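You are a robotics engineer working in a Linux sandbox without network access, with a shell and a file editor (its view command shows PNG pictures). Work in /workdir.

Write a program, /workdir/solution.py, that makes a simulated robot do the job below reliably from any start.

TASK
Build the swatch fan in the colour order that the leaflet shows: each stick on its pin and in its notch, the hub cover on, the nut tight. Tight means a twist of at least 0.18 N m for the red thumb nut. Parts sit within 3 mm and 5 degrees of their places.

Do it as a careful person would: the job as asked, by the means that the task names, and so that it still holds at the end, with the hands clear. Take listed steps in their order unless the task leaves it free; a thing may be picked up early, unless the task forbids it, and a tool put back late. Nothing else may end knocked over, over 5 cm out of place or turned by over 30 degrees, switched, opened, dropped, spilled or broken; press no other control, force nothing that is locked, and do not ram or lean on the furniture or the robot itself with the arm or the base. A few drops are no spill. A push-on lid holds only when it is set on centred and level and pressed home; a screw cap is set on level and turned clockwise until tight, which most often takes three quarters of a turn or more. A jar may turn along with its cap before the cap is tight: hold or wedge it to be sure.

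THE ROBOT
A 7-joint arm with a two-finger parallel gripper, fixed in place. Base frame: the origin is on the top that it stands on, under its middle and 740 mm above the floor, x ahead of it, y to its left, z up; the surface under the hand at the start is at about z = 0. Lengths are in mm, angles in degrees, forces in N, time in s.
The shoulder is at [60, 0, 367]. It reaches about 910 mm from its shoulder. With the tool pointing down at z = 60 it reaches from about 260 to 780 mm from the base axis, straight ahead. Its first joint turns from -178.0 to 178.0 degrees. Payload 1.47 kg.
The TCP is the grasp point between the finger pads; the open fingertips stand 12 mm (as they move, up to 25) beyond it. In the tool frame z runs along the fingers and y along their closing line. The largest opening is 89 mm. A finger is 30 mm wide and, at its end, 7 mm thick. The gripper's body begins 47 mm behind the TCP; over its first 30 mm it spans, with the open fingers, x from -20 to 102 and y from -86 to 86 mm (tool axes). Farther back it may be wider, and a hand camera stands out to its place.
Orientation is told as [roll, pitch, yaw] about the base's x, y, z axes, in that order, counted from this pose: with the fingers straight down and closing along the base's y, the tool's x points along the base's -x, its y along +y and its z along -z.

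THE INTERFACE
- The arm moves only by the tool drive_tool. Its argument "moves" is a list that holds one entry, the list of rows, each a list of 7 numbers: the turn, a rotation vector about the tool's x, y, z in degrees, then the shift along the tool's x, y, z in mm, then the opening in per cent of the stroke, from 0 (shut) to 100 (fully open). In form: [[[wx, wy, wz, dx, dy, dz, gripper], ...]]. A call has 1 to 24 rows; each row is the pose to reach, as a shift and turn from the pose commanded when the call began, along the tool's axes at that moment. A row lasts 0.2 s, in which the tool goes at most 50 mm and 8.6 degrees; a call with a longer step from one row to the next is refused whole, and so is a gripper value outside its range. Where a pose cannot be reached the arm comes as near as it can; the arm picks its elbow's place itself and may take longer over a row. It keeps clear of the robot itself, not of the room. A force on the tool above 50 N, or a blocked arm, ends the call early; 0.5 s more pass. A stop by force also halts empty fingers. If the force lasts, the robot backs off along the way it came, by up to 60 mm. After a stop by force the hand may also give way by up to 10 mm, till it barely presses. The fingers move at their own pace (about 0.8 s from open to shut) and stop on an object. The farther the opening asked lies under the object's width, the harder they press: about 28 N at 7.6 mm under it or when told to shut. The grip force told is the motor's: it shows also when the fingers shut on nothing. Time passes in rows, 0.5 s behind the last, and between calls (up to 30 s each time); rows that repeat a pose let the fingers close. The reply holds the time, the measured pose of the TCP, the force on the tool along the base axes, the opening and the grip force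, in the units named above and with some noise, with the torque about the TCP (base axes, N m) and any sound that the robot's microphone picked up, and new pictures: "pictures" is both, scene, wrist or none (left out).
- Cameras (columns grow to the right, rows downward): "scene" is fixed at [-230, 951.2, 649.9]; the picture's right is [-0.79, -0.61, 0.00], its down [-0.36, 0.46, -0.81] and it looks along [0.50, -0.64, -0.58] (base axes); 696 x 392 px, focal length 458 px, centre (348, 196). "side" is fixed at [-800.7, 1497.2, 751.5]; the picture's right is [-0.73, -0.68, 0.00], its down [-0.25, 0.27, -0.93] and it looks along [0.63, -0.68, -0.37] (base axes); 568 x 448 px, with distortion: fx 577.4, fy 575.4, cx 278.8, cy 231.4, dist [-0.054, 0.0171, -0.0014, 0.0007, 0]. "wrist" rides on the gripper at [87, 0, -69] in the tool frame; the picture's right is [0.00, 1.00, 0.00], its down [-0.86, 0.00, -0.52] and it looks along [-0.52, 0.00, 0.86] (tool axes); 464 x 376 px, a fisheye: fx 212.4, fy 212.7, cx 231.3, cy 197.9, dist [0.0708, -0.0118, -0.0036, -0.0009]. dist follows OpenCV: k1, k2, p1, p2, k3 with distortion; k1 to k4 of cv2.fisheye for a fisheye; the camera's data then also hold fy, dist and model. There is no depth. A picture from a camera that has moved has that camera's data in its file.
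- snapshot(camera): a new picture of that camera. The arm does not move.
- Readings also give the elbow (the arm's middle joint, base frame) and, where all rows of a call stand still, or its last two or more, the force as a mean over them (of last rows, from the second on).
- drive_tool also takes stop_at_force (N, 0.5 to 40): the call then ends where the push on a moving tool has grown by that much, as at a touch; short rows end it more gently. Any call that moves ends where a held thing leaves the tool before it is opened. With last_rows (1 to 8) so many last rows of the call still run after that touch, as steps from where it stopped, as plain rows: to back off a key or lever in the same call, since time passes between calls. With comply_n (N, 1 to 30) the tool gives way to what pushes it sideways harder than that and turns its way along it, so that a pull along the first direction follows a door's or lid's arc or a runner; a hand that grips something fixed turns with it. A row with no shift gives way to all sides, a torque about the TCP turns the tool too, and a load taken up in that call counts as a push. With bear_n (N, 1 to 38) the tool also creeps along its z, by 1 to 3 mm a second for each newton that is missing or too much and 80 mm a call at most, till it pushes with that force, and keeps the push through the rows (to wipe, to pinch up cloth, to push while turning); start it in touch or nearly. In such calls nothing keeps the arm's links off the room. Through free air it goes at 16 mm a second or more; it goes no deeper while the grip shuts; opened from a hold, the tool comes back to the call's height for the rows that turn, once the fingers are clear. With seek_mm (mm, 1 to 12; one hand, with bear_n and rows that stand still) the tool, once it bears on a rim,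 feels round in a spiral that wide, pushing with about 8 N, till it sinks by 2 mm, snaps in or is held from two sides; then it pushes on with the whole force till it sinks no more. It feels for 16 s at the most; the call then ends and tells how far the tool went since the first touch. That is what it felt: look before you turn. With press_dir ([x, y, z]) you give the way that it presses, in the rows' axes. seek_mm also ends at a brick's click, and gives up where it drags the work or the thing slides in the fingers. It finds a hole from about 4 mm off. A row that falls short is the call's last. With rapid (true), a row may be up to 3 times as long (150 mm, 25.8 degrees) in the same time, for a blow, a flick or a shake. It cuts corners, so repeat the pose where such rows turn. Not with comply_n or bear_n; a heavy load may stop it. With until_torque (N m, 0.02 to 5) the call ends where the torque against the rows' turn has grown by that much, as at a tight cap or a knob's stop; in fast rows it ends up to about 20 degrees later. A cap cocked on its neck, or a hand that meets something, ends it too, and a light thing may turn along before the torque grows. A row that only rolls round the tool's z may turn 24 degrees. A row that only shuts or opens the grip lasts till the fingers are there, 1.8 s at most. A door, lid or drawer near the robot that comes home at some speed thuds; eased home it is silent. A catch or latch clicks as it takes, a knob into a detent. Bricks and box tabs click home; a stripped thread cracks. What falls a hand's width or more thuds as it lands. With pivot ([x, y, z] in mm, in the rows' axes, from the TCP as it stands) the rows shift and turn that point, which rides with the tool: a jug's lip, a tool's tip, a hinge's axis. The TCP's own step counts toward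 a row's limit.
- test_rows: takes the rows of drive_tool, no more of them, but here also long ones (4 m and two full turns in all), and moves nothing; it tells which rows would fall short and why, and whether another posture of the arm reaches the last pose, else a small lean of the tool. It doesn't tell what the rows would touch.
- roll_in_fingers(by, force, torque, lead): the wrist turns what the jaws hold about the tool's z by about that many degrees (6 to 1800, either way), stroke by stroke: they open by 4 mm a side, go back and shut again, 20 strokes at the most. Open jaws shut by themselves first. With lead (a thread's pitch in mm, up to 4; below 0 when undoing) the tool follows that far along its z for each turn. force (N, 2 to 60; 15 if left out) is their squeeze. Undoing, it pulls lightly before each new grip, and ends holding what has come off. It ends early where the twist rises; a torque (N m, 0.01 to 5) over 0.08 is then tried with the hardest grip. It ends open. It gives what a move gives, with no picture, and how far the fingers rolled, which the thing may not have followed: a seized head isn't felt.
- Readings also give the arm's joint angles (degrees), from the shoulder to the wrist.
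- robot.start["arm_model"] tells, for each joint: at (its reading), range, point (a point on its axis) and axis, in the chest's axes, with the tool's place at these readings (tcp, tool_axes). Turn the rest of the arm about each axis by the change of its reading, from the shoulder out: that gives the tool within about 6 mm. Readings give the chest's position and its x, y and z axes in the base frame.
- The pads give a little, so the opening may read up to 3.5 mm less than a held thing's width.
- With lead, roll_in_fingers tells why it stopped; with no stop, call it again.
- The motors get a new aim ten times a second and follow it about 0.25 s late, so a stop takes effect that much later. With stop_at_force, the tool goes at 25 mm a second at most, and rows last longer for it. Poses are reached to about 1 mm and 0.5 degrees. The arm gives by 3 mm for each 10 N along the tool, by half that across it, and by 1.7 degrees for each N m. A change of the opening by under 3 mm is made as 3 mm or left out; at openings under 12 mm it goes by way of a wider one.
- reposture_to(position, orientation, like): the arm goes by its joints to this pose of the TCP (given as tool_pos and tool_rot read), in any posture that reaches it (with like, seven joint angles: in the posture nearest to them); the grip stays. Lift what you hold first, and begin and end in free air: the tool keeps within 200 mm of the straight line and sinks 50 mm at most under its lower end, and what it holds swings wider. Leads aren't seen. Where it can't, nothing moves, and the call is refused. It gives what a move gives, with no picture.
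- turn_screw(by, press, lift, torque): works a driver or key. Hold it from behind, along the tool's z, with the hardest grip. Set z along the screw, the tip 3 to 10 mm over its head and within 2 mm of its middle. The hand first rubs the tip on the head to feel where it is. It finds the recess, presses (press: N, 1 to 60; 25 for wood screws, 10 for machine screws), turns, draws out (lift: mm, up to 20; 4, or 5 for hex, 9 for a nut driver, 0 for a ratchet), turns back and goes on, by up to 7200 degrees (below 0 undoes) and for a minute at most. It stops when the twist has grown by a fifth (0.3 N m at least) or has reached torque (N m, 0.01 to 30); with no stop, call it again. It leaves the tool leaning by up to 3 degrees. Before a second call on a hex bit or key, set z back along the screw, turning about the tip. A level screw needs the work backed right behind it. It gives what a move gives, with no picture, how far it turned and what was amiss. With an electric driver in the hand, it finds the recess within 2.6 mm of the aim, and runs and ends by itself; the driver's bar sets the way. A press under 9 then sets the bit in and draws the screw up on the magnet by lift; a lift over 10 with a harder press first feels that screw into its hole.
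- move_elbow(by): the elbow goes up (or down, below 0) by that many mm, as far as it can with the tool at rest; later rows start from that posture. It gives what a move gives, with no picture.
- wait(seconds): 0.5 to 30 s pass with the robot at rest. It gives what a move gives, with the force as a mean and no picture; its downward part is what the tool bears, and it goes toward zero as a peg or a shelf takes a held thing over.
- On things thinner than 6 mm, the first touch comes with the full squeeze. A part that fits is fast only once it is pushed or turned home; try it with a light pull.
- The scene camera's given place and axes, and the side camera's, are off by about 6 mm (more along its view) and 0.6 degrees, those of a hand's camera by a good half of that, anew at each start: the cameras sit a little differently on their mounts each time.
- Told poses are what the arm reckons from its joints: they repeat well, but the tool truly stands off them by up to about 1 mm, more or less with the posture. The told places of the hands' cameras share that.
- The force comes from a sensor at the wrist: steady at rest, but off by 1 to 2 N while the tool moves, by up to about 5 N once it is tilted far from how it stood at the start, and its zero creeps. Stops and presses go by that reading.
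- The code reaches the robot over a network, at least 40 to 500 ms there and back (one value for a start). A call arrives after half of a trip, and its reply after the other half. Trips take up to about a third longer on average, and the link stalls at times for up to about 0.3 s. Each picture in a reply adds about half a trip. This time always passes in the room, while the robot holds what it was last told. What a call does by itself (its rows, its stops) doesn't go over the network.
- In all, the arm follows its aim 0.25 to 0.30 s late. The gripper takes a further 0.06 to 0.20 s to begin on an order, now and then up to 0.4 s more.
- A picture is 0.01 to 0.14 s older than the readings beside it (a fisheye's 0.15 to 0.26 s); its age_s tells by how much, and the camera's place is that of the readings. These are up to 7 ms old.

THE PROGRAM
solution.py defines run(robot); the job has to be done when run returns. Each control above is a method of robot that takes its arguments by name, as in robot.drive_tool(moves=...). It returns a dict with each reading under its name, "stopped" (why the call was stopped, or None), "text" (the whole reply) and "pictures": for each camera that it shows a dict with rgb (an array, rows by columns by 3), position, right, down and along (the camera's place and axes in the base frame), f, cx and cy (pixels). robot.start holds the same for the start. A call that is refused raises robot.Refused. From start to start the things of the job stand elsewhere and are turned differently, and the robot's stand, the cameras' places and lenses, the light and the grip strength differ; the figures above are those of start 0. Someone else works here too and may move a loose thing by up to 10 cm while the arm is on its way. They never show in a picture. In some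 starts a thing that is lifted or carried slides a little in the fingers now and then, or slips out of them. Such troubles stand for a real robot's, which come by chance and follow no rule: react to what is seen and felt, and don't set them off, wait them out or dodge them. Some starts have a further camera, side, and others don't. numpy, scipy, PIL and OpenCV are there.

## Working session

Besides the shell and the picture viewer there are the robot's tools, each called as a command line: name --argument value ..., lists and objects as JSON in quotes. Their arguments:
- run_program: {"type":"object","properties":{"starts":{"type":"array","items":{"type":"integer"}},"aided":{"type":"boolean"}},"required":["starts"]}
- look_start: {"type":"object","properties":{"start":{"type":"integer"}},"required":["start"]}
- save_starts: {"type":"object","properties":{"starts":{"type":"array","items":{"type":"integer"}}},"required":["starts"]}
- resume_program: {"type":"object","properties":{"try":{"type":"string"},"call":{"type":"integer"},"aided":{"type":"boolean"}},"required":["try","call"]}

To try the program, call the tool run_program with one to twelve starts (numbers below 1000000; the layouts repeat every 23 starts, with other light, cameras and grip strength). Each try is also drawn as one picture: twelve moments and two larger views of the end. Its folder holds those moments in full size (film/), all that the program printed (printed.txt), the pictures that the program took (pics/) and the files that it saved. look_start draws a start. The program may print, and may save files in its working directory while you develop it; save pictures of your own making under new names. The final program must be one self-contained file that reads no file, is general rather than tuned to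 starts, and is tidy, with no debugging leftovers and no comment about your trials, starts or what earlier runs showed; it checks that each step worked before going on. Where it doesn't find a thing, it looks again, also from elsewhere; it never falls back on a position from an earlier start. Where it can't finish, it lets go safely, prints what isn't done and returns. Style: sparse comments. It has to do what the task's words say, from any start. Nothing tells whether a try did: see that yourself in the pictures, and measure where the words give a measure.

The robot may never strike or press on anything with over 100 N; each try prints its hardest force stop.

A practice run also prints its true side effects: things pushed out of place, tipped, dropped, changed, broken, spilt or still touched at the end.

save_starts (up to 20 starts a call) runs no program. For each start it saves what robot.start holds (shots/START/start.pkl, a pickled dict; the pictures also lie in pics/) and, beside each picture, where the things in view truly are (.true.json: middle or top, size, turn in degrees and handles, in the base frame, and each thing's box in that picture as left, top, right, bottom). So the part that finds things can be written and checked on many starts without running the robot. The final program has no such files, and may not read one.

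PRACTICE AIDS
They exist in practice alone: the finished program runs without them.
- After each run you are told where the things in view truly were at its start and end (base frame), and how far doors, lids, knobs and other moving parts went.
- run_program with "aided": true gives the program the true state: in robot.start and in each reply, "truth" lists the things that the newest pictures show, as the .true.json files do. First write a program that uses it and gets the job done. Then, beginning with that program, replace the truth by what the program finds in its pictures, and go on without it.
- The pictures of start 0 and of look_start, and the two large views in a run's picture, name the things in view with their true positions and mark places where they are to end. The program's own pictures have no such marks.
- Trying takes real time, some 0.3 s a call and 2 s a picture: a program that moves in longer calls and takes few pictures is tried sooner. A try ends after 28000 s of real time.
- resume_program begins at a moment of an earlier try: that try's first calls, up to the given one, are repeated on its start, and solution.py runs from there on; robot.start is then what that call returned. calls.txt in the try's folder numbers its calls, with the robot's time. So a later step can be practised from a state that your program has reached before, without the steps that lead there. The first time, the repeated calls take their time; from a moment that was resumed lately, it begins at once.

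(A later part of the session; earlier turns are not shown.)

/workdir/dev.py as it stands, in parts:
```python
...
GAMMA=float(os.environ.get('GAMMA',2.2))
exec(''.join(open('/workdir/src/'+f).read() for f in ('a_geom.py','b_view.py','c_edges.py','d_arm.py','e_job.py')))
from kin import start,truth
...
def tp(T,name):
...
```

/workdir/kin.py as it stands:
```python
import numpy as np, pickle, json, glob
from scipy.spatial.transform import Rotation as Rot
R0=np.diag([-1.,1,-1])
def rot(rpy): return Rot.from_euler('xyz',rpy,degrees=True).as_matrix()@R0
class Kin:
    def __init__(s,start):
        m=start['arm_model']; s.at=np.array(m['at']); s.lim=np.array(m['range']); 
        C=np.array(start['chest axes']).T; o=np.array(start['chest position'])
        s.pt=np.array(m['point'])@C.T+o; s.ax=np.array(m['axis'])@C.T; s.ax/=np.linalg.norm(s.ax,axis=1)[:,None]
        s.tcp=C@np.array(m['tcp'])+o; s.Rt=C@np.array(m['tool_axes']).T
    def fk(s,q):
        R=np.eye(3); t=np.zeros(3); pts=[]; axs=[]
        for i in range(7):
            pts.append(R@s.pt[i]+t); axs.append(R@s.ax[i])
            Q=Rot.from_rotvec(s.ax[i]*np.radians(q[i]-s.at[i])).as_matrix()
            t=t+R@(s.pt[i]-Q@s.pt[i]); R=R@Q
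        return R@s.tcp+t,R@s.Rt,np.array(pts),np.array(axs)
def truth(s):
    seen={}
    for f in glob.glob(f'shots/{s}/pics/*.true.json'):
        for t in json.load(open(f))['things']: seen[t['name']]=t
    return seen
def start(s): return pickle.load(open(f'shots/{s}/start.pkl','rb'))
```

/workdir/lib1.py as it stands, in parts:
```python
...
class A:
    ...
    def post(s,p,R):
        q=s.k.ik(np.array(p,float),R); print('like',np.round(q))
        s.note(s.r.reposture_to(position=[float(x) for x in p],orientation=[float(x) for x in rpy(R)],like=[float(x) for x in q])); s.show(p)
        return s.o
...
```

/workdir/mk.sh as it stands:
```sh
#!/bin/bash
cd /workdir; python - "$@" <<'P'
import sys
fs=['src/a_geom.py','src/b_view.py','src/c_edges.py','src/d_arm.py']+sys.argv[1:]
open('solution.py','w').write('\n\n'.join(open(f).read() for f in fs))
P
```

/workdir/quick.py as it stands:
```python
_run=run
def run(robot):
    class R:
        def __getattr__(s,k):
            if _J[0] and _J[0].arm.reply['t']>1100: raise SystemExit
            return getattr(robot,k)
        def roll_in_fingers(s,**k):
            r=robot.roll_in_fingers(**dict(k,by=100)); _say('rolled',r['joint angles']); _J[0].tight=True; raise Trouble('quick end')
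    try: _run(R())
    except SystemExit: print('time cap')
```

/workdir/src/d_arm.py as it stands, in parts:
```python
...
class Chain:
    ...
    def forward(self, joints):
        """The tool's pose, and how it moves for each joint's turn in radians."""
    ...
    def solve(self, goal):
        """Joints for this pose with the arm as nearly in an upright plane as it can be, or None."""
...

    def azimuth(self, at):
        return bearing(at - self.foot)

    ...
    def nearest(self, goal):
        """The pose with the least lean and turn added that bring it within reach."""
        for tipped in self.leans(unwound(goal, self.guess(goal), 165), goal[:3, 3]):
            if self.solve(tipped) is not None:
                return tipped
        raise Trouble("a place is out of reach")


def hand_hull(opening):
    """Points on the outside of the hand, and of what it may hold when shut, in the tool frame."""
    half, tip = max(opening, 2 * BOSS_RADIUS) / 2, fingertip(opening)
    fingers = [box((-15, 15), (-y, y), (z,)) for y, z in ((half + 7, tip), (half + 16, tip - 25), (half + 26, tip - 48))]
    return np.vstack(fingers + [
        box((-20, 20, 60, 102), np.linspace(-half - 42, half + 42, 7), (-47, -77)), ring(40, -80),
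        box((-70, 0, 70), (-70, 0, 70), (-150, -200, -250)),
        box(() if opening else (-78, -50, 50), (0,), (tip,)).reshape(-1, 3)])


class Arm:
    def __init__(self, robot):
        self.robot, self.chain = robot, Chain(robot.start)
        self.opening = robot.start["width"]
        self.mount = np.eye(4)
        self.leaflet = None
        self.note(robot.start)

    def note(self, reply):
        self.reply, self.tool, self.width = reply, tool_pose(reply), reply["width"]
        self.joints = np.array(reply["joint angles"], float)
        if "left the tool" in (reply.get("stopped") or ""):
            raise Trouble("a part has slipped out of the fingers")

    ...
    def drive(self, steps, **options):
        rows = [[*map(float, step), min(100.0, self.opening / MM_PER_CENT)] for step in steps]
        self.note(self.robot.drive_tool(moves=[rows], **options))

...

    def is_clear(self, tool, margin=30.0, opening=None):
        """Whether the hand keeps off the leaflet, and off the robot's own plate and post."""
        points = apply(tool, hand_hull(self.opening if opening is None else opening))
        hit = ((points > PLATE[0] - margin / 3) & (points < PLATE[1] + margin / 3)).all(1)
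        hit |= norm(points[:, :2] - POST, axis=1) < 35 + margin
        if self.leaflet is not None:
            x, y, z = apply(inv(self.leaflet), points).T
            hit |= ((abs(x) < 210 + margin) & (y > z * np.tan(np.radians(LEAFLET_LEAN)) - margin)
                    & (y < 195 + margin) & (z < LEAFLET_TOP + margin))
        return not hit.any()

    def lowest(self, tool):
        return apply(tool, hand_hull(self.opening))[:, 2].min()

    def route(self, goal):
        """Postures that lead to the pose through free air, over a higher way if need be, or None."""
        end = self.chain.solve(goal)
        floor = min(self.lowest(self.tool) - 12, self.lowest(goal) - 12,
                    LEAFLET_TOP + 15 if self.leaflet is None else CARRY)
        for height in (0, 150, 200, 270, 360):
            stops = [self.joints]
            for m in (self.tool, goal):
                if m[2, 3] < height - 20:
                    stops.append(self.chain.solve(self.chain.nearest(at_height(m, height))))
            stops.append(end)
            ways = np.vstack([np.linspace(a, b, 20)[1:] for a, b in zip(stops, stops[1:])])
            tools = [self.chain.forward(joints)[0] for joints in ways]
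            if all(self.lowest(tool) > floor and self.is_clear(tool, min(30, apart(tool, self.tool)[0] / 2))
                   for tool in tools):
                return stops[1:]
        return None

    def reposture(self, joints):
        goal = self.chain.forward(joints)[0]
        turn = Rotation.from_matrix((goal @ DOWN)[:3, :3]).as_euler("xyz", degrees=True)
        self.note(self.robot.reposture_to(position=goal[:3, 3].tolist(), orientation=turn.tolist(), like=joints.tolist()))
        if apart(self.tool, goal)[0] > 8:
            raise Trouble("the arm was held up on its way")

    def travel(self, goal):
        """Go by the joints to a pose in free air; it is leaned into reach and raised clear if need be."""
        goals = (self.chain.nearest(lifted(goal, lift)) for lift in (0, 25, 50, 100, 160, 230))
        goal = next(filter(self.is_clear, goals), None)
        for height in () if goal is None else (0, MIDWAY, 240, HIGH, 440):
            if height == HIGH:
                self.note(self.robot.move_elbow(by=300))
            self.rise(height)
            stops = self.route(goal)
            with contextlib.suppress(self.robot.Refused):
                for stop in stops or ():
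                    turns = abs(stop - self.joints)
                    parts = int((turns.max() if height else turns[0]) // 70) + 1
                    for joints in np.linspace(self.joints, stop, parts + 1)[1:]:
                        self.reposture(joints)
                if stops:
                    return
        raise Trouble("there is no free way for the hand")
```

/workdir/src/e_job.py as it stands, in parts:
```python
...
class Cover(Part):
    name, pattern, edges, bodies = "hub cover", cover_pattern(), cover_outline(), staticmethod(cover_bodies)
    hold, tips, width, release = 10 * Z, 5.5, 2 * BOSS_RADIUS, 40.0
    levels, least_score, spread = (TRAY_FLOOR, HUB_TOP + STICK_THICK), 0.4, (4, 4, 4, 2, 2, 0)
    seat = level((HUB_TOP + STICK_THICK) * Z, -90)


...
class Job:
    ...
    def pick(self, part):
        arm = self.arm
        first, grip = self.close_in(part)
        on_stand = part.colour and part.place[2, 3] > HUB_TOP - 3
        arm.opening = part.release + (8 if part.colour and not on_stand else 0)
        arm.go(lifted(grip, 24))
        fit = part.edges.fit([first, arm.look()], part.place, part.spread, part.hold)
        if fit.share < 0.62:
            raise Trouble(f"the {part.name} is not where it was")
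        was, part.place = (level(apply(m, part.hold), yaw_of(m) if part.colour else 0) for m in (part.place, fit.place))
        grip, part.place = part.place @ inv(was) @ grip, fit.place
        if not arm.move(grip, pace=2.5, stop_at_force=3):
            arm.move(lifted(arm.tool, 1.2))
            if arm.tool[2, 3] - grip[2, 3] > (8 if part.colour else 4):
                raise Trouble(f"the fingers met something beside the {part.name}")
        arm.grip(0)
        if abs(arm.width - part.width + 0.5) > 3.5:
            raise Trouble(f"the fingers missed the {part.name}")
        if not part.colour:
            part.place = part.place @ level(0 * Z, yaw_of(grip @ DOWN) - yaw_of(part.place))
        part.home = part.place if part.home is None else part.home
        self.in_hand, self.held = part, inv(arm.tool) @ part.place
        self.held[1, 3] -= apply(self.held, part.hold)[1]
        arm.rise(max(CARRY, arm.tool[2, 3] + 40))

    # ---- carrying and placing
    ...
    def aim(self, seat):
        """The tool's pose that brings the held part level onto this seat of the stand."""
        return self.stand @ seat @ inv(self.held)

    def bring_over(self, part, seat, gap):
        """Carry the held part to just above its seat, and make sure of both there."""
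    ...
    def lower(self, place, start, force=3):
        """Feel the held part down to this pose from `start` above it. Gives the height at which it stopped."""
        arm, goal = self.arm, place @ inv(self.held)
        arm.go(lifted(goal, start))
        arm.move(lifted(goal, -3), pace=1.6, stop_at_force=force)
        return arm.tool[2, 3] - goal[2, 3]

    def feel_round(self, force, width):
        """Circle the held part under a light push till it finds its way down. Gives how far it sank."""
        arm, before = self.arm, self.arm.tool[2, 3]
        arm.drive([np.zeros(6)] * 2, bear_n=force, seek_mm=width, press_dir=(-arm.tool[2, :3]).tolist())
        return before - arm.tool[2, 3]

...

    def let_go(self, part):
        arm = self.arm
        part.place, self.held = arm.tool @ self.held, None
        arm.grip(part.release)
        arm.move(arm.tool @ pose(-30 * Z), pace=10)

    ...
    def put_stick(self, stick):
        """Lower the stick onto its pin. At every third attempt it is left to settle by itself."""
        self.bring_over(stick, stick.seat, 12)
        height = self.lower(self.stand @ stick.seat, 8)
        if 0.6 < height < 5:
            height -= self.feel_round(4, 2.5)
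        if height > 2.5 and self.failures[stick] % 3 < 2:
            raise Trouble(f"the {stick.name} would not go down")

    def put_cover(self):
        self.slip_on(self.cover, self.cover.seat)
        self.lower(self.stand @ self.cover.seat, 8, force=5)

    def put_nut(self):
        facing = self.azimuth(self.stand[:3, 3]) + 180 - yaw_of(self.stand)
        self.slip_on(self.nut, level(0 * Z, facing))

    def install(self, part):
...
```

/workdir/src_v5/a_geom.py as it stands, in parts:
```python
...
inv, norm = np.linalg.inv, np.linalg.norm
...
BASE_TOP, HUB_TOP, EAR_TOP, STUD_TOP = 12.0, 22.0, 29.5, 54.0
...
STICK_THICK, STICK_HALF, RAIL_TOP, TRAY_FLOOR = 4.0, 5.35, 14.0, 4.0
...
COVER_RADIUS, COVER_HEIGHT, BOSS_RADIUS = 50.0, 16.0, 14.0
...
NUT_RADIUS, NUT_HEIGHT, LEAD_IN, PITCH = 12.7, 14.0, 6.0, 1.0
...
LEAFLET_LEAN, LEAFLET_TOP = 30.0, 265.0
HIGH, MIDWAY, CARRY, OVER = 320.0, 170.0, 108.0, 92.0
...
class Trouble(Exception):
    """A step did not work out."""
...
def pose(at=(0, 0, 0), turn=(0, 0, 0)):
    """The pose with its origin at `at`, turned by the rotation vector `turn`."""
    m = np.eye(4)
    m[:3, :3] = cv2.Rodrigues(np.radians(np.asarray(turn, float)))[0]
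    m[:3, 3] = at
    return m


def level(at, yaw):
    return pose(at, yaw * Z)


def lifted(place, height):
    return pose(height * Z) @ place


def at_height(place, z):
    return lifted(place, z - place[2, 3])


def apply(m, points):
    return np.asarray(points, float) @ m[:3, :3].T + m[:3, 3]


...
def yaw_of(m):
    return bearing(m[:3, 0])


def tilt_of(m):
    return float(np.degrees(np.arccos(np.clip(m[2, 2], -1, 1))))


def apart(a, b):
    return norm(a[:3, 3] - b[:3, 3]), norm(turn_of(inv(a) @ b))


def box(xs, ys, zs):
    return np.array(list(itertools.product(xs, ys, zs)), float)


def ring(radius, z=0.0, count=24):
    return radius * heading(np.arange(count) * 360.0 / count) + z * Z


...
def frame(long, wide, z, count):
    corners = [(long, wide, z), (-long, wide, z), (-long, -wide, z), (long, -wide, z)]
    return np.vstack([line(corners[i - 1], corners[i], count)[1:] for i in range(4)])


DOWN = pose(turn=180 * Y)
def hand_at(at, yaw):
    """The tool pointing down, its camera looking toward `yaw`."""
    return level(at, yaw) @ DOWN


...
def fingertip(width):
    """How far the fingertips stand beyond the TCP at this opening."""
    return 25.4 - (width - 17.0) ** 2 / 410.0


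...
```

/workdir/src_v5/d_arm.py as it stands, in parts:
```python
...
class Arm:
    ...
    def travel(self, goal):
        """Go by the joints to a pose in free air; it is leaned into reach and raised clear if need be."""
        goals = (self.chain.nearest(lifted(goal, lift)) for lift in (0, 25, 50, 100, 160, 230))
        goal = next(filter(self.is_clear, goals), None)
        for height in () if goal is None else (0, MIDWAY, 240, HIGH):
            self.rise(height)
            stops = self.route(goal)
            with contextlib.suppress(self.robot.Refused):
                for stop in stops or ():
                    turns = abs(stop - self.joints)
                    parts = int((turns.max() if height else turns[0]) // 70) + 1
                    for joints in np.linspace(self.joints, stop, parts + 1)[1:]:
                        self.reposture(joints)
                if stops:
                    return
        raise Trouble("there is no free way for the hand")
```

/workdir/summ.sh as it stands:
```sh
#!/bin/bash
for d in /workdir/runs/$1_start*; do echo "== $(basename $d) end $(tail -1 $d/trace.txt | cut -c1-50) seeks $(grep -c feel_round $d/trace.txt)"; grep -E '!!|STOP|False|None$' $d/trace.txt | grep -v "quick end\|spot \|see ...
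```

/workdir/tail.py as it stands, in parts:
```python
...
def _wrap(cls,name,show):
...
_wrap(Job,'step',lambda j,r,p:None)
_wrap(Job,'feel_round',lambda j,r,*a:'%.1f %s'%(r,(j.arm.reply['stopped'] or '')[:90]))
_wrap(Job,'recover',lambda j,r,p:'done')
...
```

```bash
cd /workdir && cat > t22.py <<'E'
from dev import *
class R: pass
for s in sorted(int(x) for x in os.listdir('shots')):
    st=start(s); r=R(); r.start=st; a=Arm(r); ts=tp(truth(s),'swatch stand')
    if ts is None: ts=level((300,300,0),0)
    goal=a.chain.nearest(hand_at((*ts[:2,3],HIGH),a.chain.azimuth(ts[:3,3])+300)); end=a.chain.solve(goal)
    tools=[a.chain.forward(j)[0] for j in np.linspace(a.joints,end,20)]
    print(s,s%23,np.round(a.joints).astype(int),np.round(a.tool[:3,3]).astype(int),'low %d'%min(a.lowest(t) for t in tools),'tilt %d'%max(tilt_of(t@DOWN) for t in tools),'route',a.route(goal) is not None)
print(st['arm_model']['range'])
E
python t22.py
```

```text
0 0 [  90  -28  -60  127  -26   70 -138] [441 142 338] low 307 tilt 3 route True
1 1 [  94  -35  -69  130  -36   69 -136] [449 109 302] low 289 tilt 6 route True
2 2 [-96 -52  71 130  50  79 132] [459 -56 294] low 281 tilt 12 route True
3 3 [-48 -18  10 149   4  48 139] [ 331 -213  244] low 231 tilt 0 route True
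4 4 [ 94   9   7 117  -1  54 -78] [-36 486 261] low 248 tilt 0 route True
5 5 [  74  -23    6  138    2   65 -102] [120 349 337] low 307 tilt 0 route True
6 6 [  78  -36  -72  133  -38   65 -152] [462 -14 279] low 266 tilt 5 route True
7 7 [  82  -36  -74  134  -39   64 -148] [463   9 270] low 257 tilt 9 route True
8 8 [ 82  -4   6 124   1  60 -92] [ 72 442 312] low 299 tilt 0 route True
9 9 [  56  -32  -30  146  -17   63 -142] [361 125 305] low 291 tilt 1 route True
10 10 [ 88  13   6 106  -1  61 -86] [ 33 530 297] low 284 tilt 0 route True
11 11 [-68   4   0 109   0  67 112] [ 242 -462  345] low 307 tilt 0 route True
12 12 [ 98  -4   6 131   0  53 -77] [-39 417 274] low 261 tilt 0 route True
13 13 [-60   3  28 122  -2  55 149] [ 456 -250  276] low 263 tilt 3 route True
14 14 [ 56  46 -90 118  49  71 126] [ 510 -159  264] low 155 tilt 25 route False
15 15 [  46  -26   -6  154   -4   52 -137] [300 201 257] low 243 tilt 0 route True
16 16 [  59    4    6  119    0   58 -114] [259 434 292] low 278 tilt 0 route True
17 17 [  92  -40  -82  117  -41   75 -155] [521 -47 316] low 303 tilt 9 route True
18 18 [  24    6   13  118   -2   56 -142] [448 289 281] low 268 tilt 1 route True
19 19 [  42  -11    6  131    1   60 -133] [330 304 315] low 302 tilt 0 route True
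20 20 [  51  -16    6  148    2   48 -124] [252 297 242] low 229 tilt 0 route True
21 21 [  47    2    6  120    0   58 -127] [343 376 292] low 280 tilt 0 route True
22 22 [ 95  11   7 104  -2  65 -77] [-45 516 321] low 307 tilt 0 route True
23 0 [ 83  15   6 111  -2  54 -89] [ 66 524 255] low 242 tilt 1 route True
24 1 [ 75  -9   7 132   1  57 -99] [117 407 297] low 285 tilt 0 route True
25 2 [-61 -15  37 130  10  62 150] [ 438 -147  324] low 307 tilt 2 route True
26 3 [-83 -11   4 127   1  64 101] [ 142 -406  334] low 307 tilt 0 route True
29 6 [  88   61 -112  127   55   88  136] [463   0 312] low 123 tilt 35 route False
46 0 [  72   -2    6  124    0   58 -102] [154 441 297] low 284 tilt 0 route True
47 1 [  59  -10    6  137    2   53 -116] [226 358 273] low 260 tilt 0 route True
48 2 [  79  -33  -71  133  -36   64 -151] [463   7 279] low 266 tilt 8 route True
49 3 [-24  -3   7 131   0  52 162] [ 470 -131  263] low 251 tilt 0 route True
50 4 [   9    6   23  120   -3   54 -146] [470 252 268] low 255 tilt 2 route True
51 5 [  55   -5    6  120    0   65 -119] [275 393 341] low 307 tilt 0 route True
52 6 [  43    7    6  124   -1   50 -130] [368 361 241] low 228 tilt 0 route True
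53 7 [-102  -54   67  126   48   85  127] [453 -95 331] low 307 tilt 12 route True
54 8 [  69  -15    6  139    2   56 -106] [153 368 290] low 277 tilt 0 route True
55 9 [  82  -50  -66  126  -45   83 -146] [459 -25 337] low 307 tilt 7 route True
56 10 [  42    3    6  113    0   64 -132] [391 358 329] low 307 tilt 0 route True
57 11 [-95 -52  70 128  49  80 133] [460 -55 306] low 292 tilt 11 route True
58 12 [  87  -46  -59  132  -38   79 -133] [420  84 337] low 307 tilt 5 route True
59 13 [-58 -25   2 144   1  61 124] [ 250 -278  308] low 295 tilt 0 route True
60 14 [  61  -11    6  126    1   64 -114] [224 383 340] low 307 tilt 0 route True
61 15 [  42  -17    6  146    2   51 -133] [294 267 258] low 245 tilt 0 route True
62 16 [ 91 -19   6 137   2  62 -84] [ 12 368 322] low 307 tilt 0 route True
63 17 [  54  -15    6  130    2   66 -121] [256 340 345] low 307 tilt 0 route True
64 18 [  59   -5    6  138    1   47 -115] [229 370 241] low 228 tilt 0 route True
65 19 [ 88  -3   8 127   0  56 -84] [ 13 438 291] low 277 tilt 0 route True
66 20 [  26    3    9  114   -1   63 -144] [455 280 326] low 307 tilt 0 route True
67 21 [  53    1    6  123    0   56 -121] [296 394 285] low 272 tilt 0 route True
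68 22 [ 76   4   6 116   0  61 -99] [136 478 311] low 297 tilt 0 route True
69 0 [  39   -5    6  132    1   53 -135] [360 302 271] low 258 tilt 0 route True
[[-175.0, 175.0], [-116.0, 118.0], [-175.0, 175.0], [-3.0, 181.0], [-175.0, 175.0], [-95.0, 178.0], [-175.0, 175.0]]
```

```bash
cd /workdir && cat > ed.py <<'E'
def sub(f,a,b):
    s=open(f).read(); assert s.count(a)==1,(f,s.count(a),a[:60]); open(f,'w').write(s.replace(a,b))
def between(f,a,b,new):
    s=open(f).read(); i=s.index(a); j=s.index(b,i); open(f,'w').write(s[:i]+new+s[j:])
A,B,C,D,E=['/workdir/src/'+f for f in ('a_geom.py','b_view.py','c_edges.py','d_arm.py','e_job.py')]
E
python - <<'E'
from ed import *
sub(D,'''    def azimuth(self, at):''','''    def levelled(self, joints, height):
        """The posture next to this one in which the tool points down at this height."""
        for _ in range(8):
            tool, slopes = self.forward(joints)
            error = np.r_[(height - tool[2, 3]) / 300, np.cross(Z, tool[:3, 2])[:2]]
            joints = joints + np.degrees(np.linalg.pinv(slopes[2:5]) @ error)
        return joints

    def azimuth(self, at):''')
between(D,'def hand_hull','class Arm:','''def hand_hull(opening):
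    """Points on the outside of the hand, in the tool frame."""
    half, tip = max(opening, 2 * BOSS_RADIUS) / 2, fingertip(opening)
    fingers = [box((-15, 15), (-y, y), (z,)) for y, z in ((half + 7, tip), (half + 16, tip - 25), (half + 26, tip - 48))]
    return np.vstack(fingers + [box((-20, 20, 60, 102), np.linspace(-half - 42, half + 42, 7), (-47, -77)),
                                ring(40, -80), box((-70, 0, 70), (-70, 0, 70), (-150, -200, -250))])


''')
sub(D,"        self.leaflet = None\n","        self.leaflet, self.load = None, []\n")
sub(D,'''    def is_clear(self, tool, margin=30.0, opening=None):
        """Whether the hand keeps off the leaflet, and off the robot's own plate and post."""
        points = apply(tool, hand_hull(self.opening if opening is None else opening))
''','''    def hull(self, tool):
        return apply(tool, np.vstack([hand_hull(self.opening), *(() if self.opening else self.load)]))

    def is_clear(self, tool, margin=30.0, opening=None):
        """Whether the hand and its load keep off the leaflet, and off the robot's own plate and post."""
        points = self.hull(tool) if opening is None else apply(tool, hand_hull(opening))
''')
between(D,'    def lowest(self, tool):','    def reposture','''    def lowest(self, tool):
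        return self.hull(tool)[:, 2].min()

    def routes(self, goal):
        """Postures that lead to the pose: directly, over higher and higher ways, and with the tool kept down."""
        chain, end = self.chain, self.chain.solve(goal)
        for height in (0, 150, 200, 270, 360):
            yield [chain.solve(chain.nearest(at_height(m, height))) for m in (self.tool, goal) if m[2, 3] < height - 20] + [end]
        yield [chain.levelled(joints, HIGH + 20) for joints in np.linspace(self.joints, end, 6)[1:-1]] + [end]

    def free_route(self, goal):
        floor = min(self.lowest(self.tool) - 12, self.lowest(goal) - 12, LEAFLET_TOP + 15 if self.leaflet is None else CARRY)
        for stops in self.routes(goal):
            ways = np.vstack([np.linspace(a, b, 20)[1:] for a, b in zip([self.joints] + stops, stops)])
            tools = [self.chain.forward(joints)[0] for joints in ways]
            if all(self.lowest(tool) > floor and self.is_clear(tool, min(30, apart(tool, self.tool)[0] / 2))
                   for tool in tools):
                return stops
        return None

''')
sub(D,'''            if height == HIGH:
                self.note(self.robot.move_elbow(by=300))
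''','')
sub(D,"(0, MIDWAY, 240, HIGH, 440):","(0, MIDWAY, 240, HIGH):")
sub(D,"stops = self.route(goal)","stops = self.free_route(goal)")
sub(E,'''        self.held[1, 3] -= apply(self.held, part.hold)[1]
''','''        self.held[1, 3] -= apply(self.held, part.hold)[1]
        arm.load = part.bodies(self.held)
''')
between(E,'    def feel_round','    def let_go','''    def coax(self, height, width):
        """Push on the held part that stopped this high, then circle it till it finds its way. Gives its new height."""
        arm = self.arm
        for rows, options in ((6, {}), (2, {"seek_mm": width})):
            if height > 0.7:
                before = arm.tool[2, 3]
                arm.drive([np.zeros(6)] * rows, bear_n=4, press_dir=(-arm.tool[2, :3]).tolist(), **options)
                height -= before - arm.tool[2, 3]
        return height

    def slip_on(self, part, yaw):
        """Bring the part's hole over the stud and down it, the hand facing `yaw` if there is room. Gives the seat."""
        arm = self.arm
        for turn in (0, 45, -45, 90, -90, 135, -135, 180, 0):
            seat = level(part.seat[:3, 3], yaw + turn)
            if all(arm.is_clear(m, 20) and arm.chain.solve(m) is not None for m in (self.aim(seat), lifted(self.aim(seat), 40))):
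                break
        entered = at_height(seat, STUD_TOP - LEAD_IN)
        self.bring_over(part, entered, LEAD_IN + 7)
        height = self.lower(self.stand @ entered, LEAD_IN + 4)
        if height > LEAD_IN / 2:
            height = self.coax(height - 1.5, 4) + 1.5
            if height > LEAD_IN / 2:
                raise Trouble(f"the {part.name} missed the stud")
            self.held = inv(arm.tool) @ lifted(self.stand @ entered, height)
        return seat

''')
sub(E,'''        if 0.6 < height < 5:
            height -= self.feel_round(4, 2.5)
''','''        height = self.coax(height, 2.5) if height < 5 else height
''')
sub(E,'''        self.slip_on(self.cover, self.cover.seat)
        self.lower(self.stand @ self.cover.seat, 8, force=5)
''','''        seat = self.slip_on(self.cover, -90)
        self.lower(self.stand @ seat, 8, force=5)
''')
sub(E,'''        facing = self.azimuth(self.stand[:3, 3]) + 180 - yaw_of(self.stand)
        self.slip_on(self.nut, level(0 * Z, facing))
''','''        self.slip_on(self.nut, self.azimuth(self.stand[:3, 3]) + 180 - yaw_of(self.stand))
''')
sub(E,"seat = level((HUB_TOP + STICK_THICK) * Z, -90)","seat = pose((HUB_TOP + STICK_THICK) * Z)")
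sub('tail.py',"_wrap(Job,'feel_round',lambda j,r,*a:'%.1f %s'%(r,(j.arm.reply['stopped'] or '')[:90]))","_wrap(Job,'coax',lambda j,r,h,w:None if h<=0.7 else '%.1f -> %.1f %s'%(h,r,'seek' if 'first touch' in j.arm.reply['text'] else 'push'))")
E
sed -i 's/feel_round/coax/; s/seek_mm\\|felt/first touch/' summ.sh; sed -i 's/a.route(goal)/len(a.free_route(goal) or [])/; s/ is not None)$/)/' t22.py; python t22.py | awk '$NF!=1'
python - <<'E'
from dev import *
class R: pass
for s in (14,29):
    st=start(s); r=R(); r.start=st; a=Arm(r); a.leaflet=None; ts=tp(truth(s),'swatch stand')
    for turn in (300,25):
        goal=a.chain.nearest(hand_at((*ts[:2,3],HIGH),a.chain.azimuth(ts[:3,3])+turn))
        for j in a.free_route(goal): print(s,np.round(j),np.round(a.chain.forward(j)[0][:3,3]))
E
```

```text
14 14 [ 56  46 -90 118  49  71 126] [ 510 -159  264] low 155 tilt 25 route 5
29 6 [  88   61 -112  127   55   88  136] [463   0 312] low 123 tilt 35 route 5
[[-175.0, 175.0], [-116.0, 118.0], [-175.0, 175.0], [-3.0, 181.0], [-175.0, 175.0], [-95.0, 178.0], [-175.0, 175.0]]
14 [ 51.  28. -87. 108.  29.  73.  81.] [ 516. -194.  340.]
14 [ 46.  13. -67. 108.  13.  68.  40.] [ 544. -135.  340.]
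14 [ 41.   1. -40. 114.   1.  65.  -8.] [536.  13. 340.]
14 [ 36. -12. -15. 127.  -3.  65. -66.] [448. 137. 340.]
14 [  31.  -22.    0.  140.   -0.   62. -120.] [363. 179. 320.]
14 [ 51.  28. -87. 108.  29.  73. 136.] [ 516. -194.  340.]
14 [ 46.  13. -67. 108.  13.  68. 150.] [ 544. -135.  340.]
14 [ 41.   1. -40. 114.   1.  65. 157.] [536.  13. 340.]
14 [ 36. -12. -15. 127.  -3.  65. 154.] [448. 137. 340.]
14 [ 31. -22.   0. 140.  -0.  62. 155.] [363. 179. 320.]
29 [  75.   43. -105.  117.   42.   80.   86.] [498. -88. 340.]
29 [ 62.  21. -88. 111.  23.  70.  44.] [ 521. -146.  340.]
29 [ 48.   5. -57. 111.   5.  66.  -0.] [544. -55. 340.]
29 [ 35.  -8. -22. 122.  -3.  65. -61.] [485.  92. 340.]
29 [  22.  -17.   -0.  136.    0.   62. -120.] [409. 140. 320.]
29 [  75.   43. -105.  117.   42.   80.  141.] [498. -88. 340.]
29 [ 62.  21. -88. 111.  23.  70. 154.] [ 521. -146.  340.]
29 [ 48.   5. -57. 111.   5.  66. 165.] [544. -55. 340.]
29 [ 35.  -8. -22. 122.  -3.  65. 159.] [485.  92. 340.]
29 [ 22. -17.  -0. 136.   0.  62. 155.] [409. 140. 320.]
```

```bash
cd /workdir && ./mk.sh src/e_job.py tail.py quick.py
```

```text
(no output)
```

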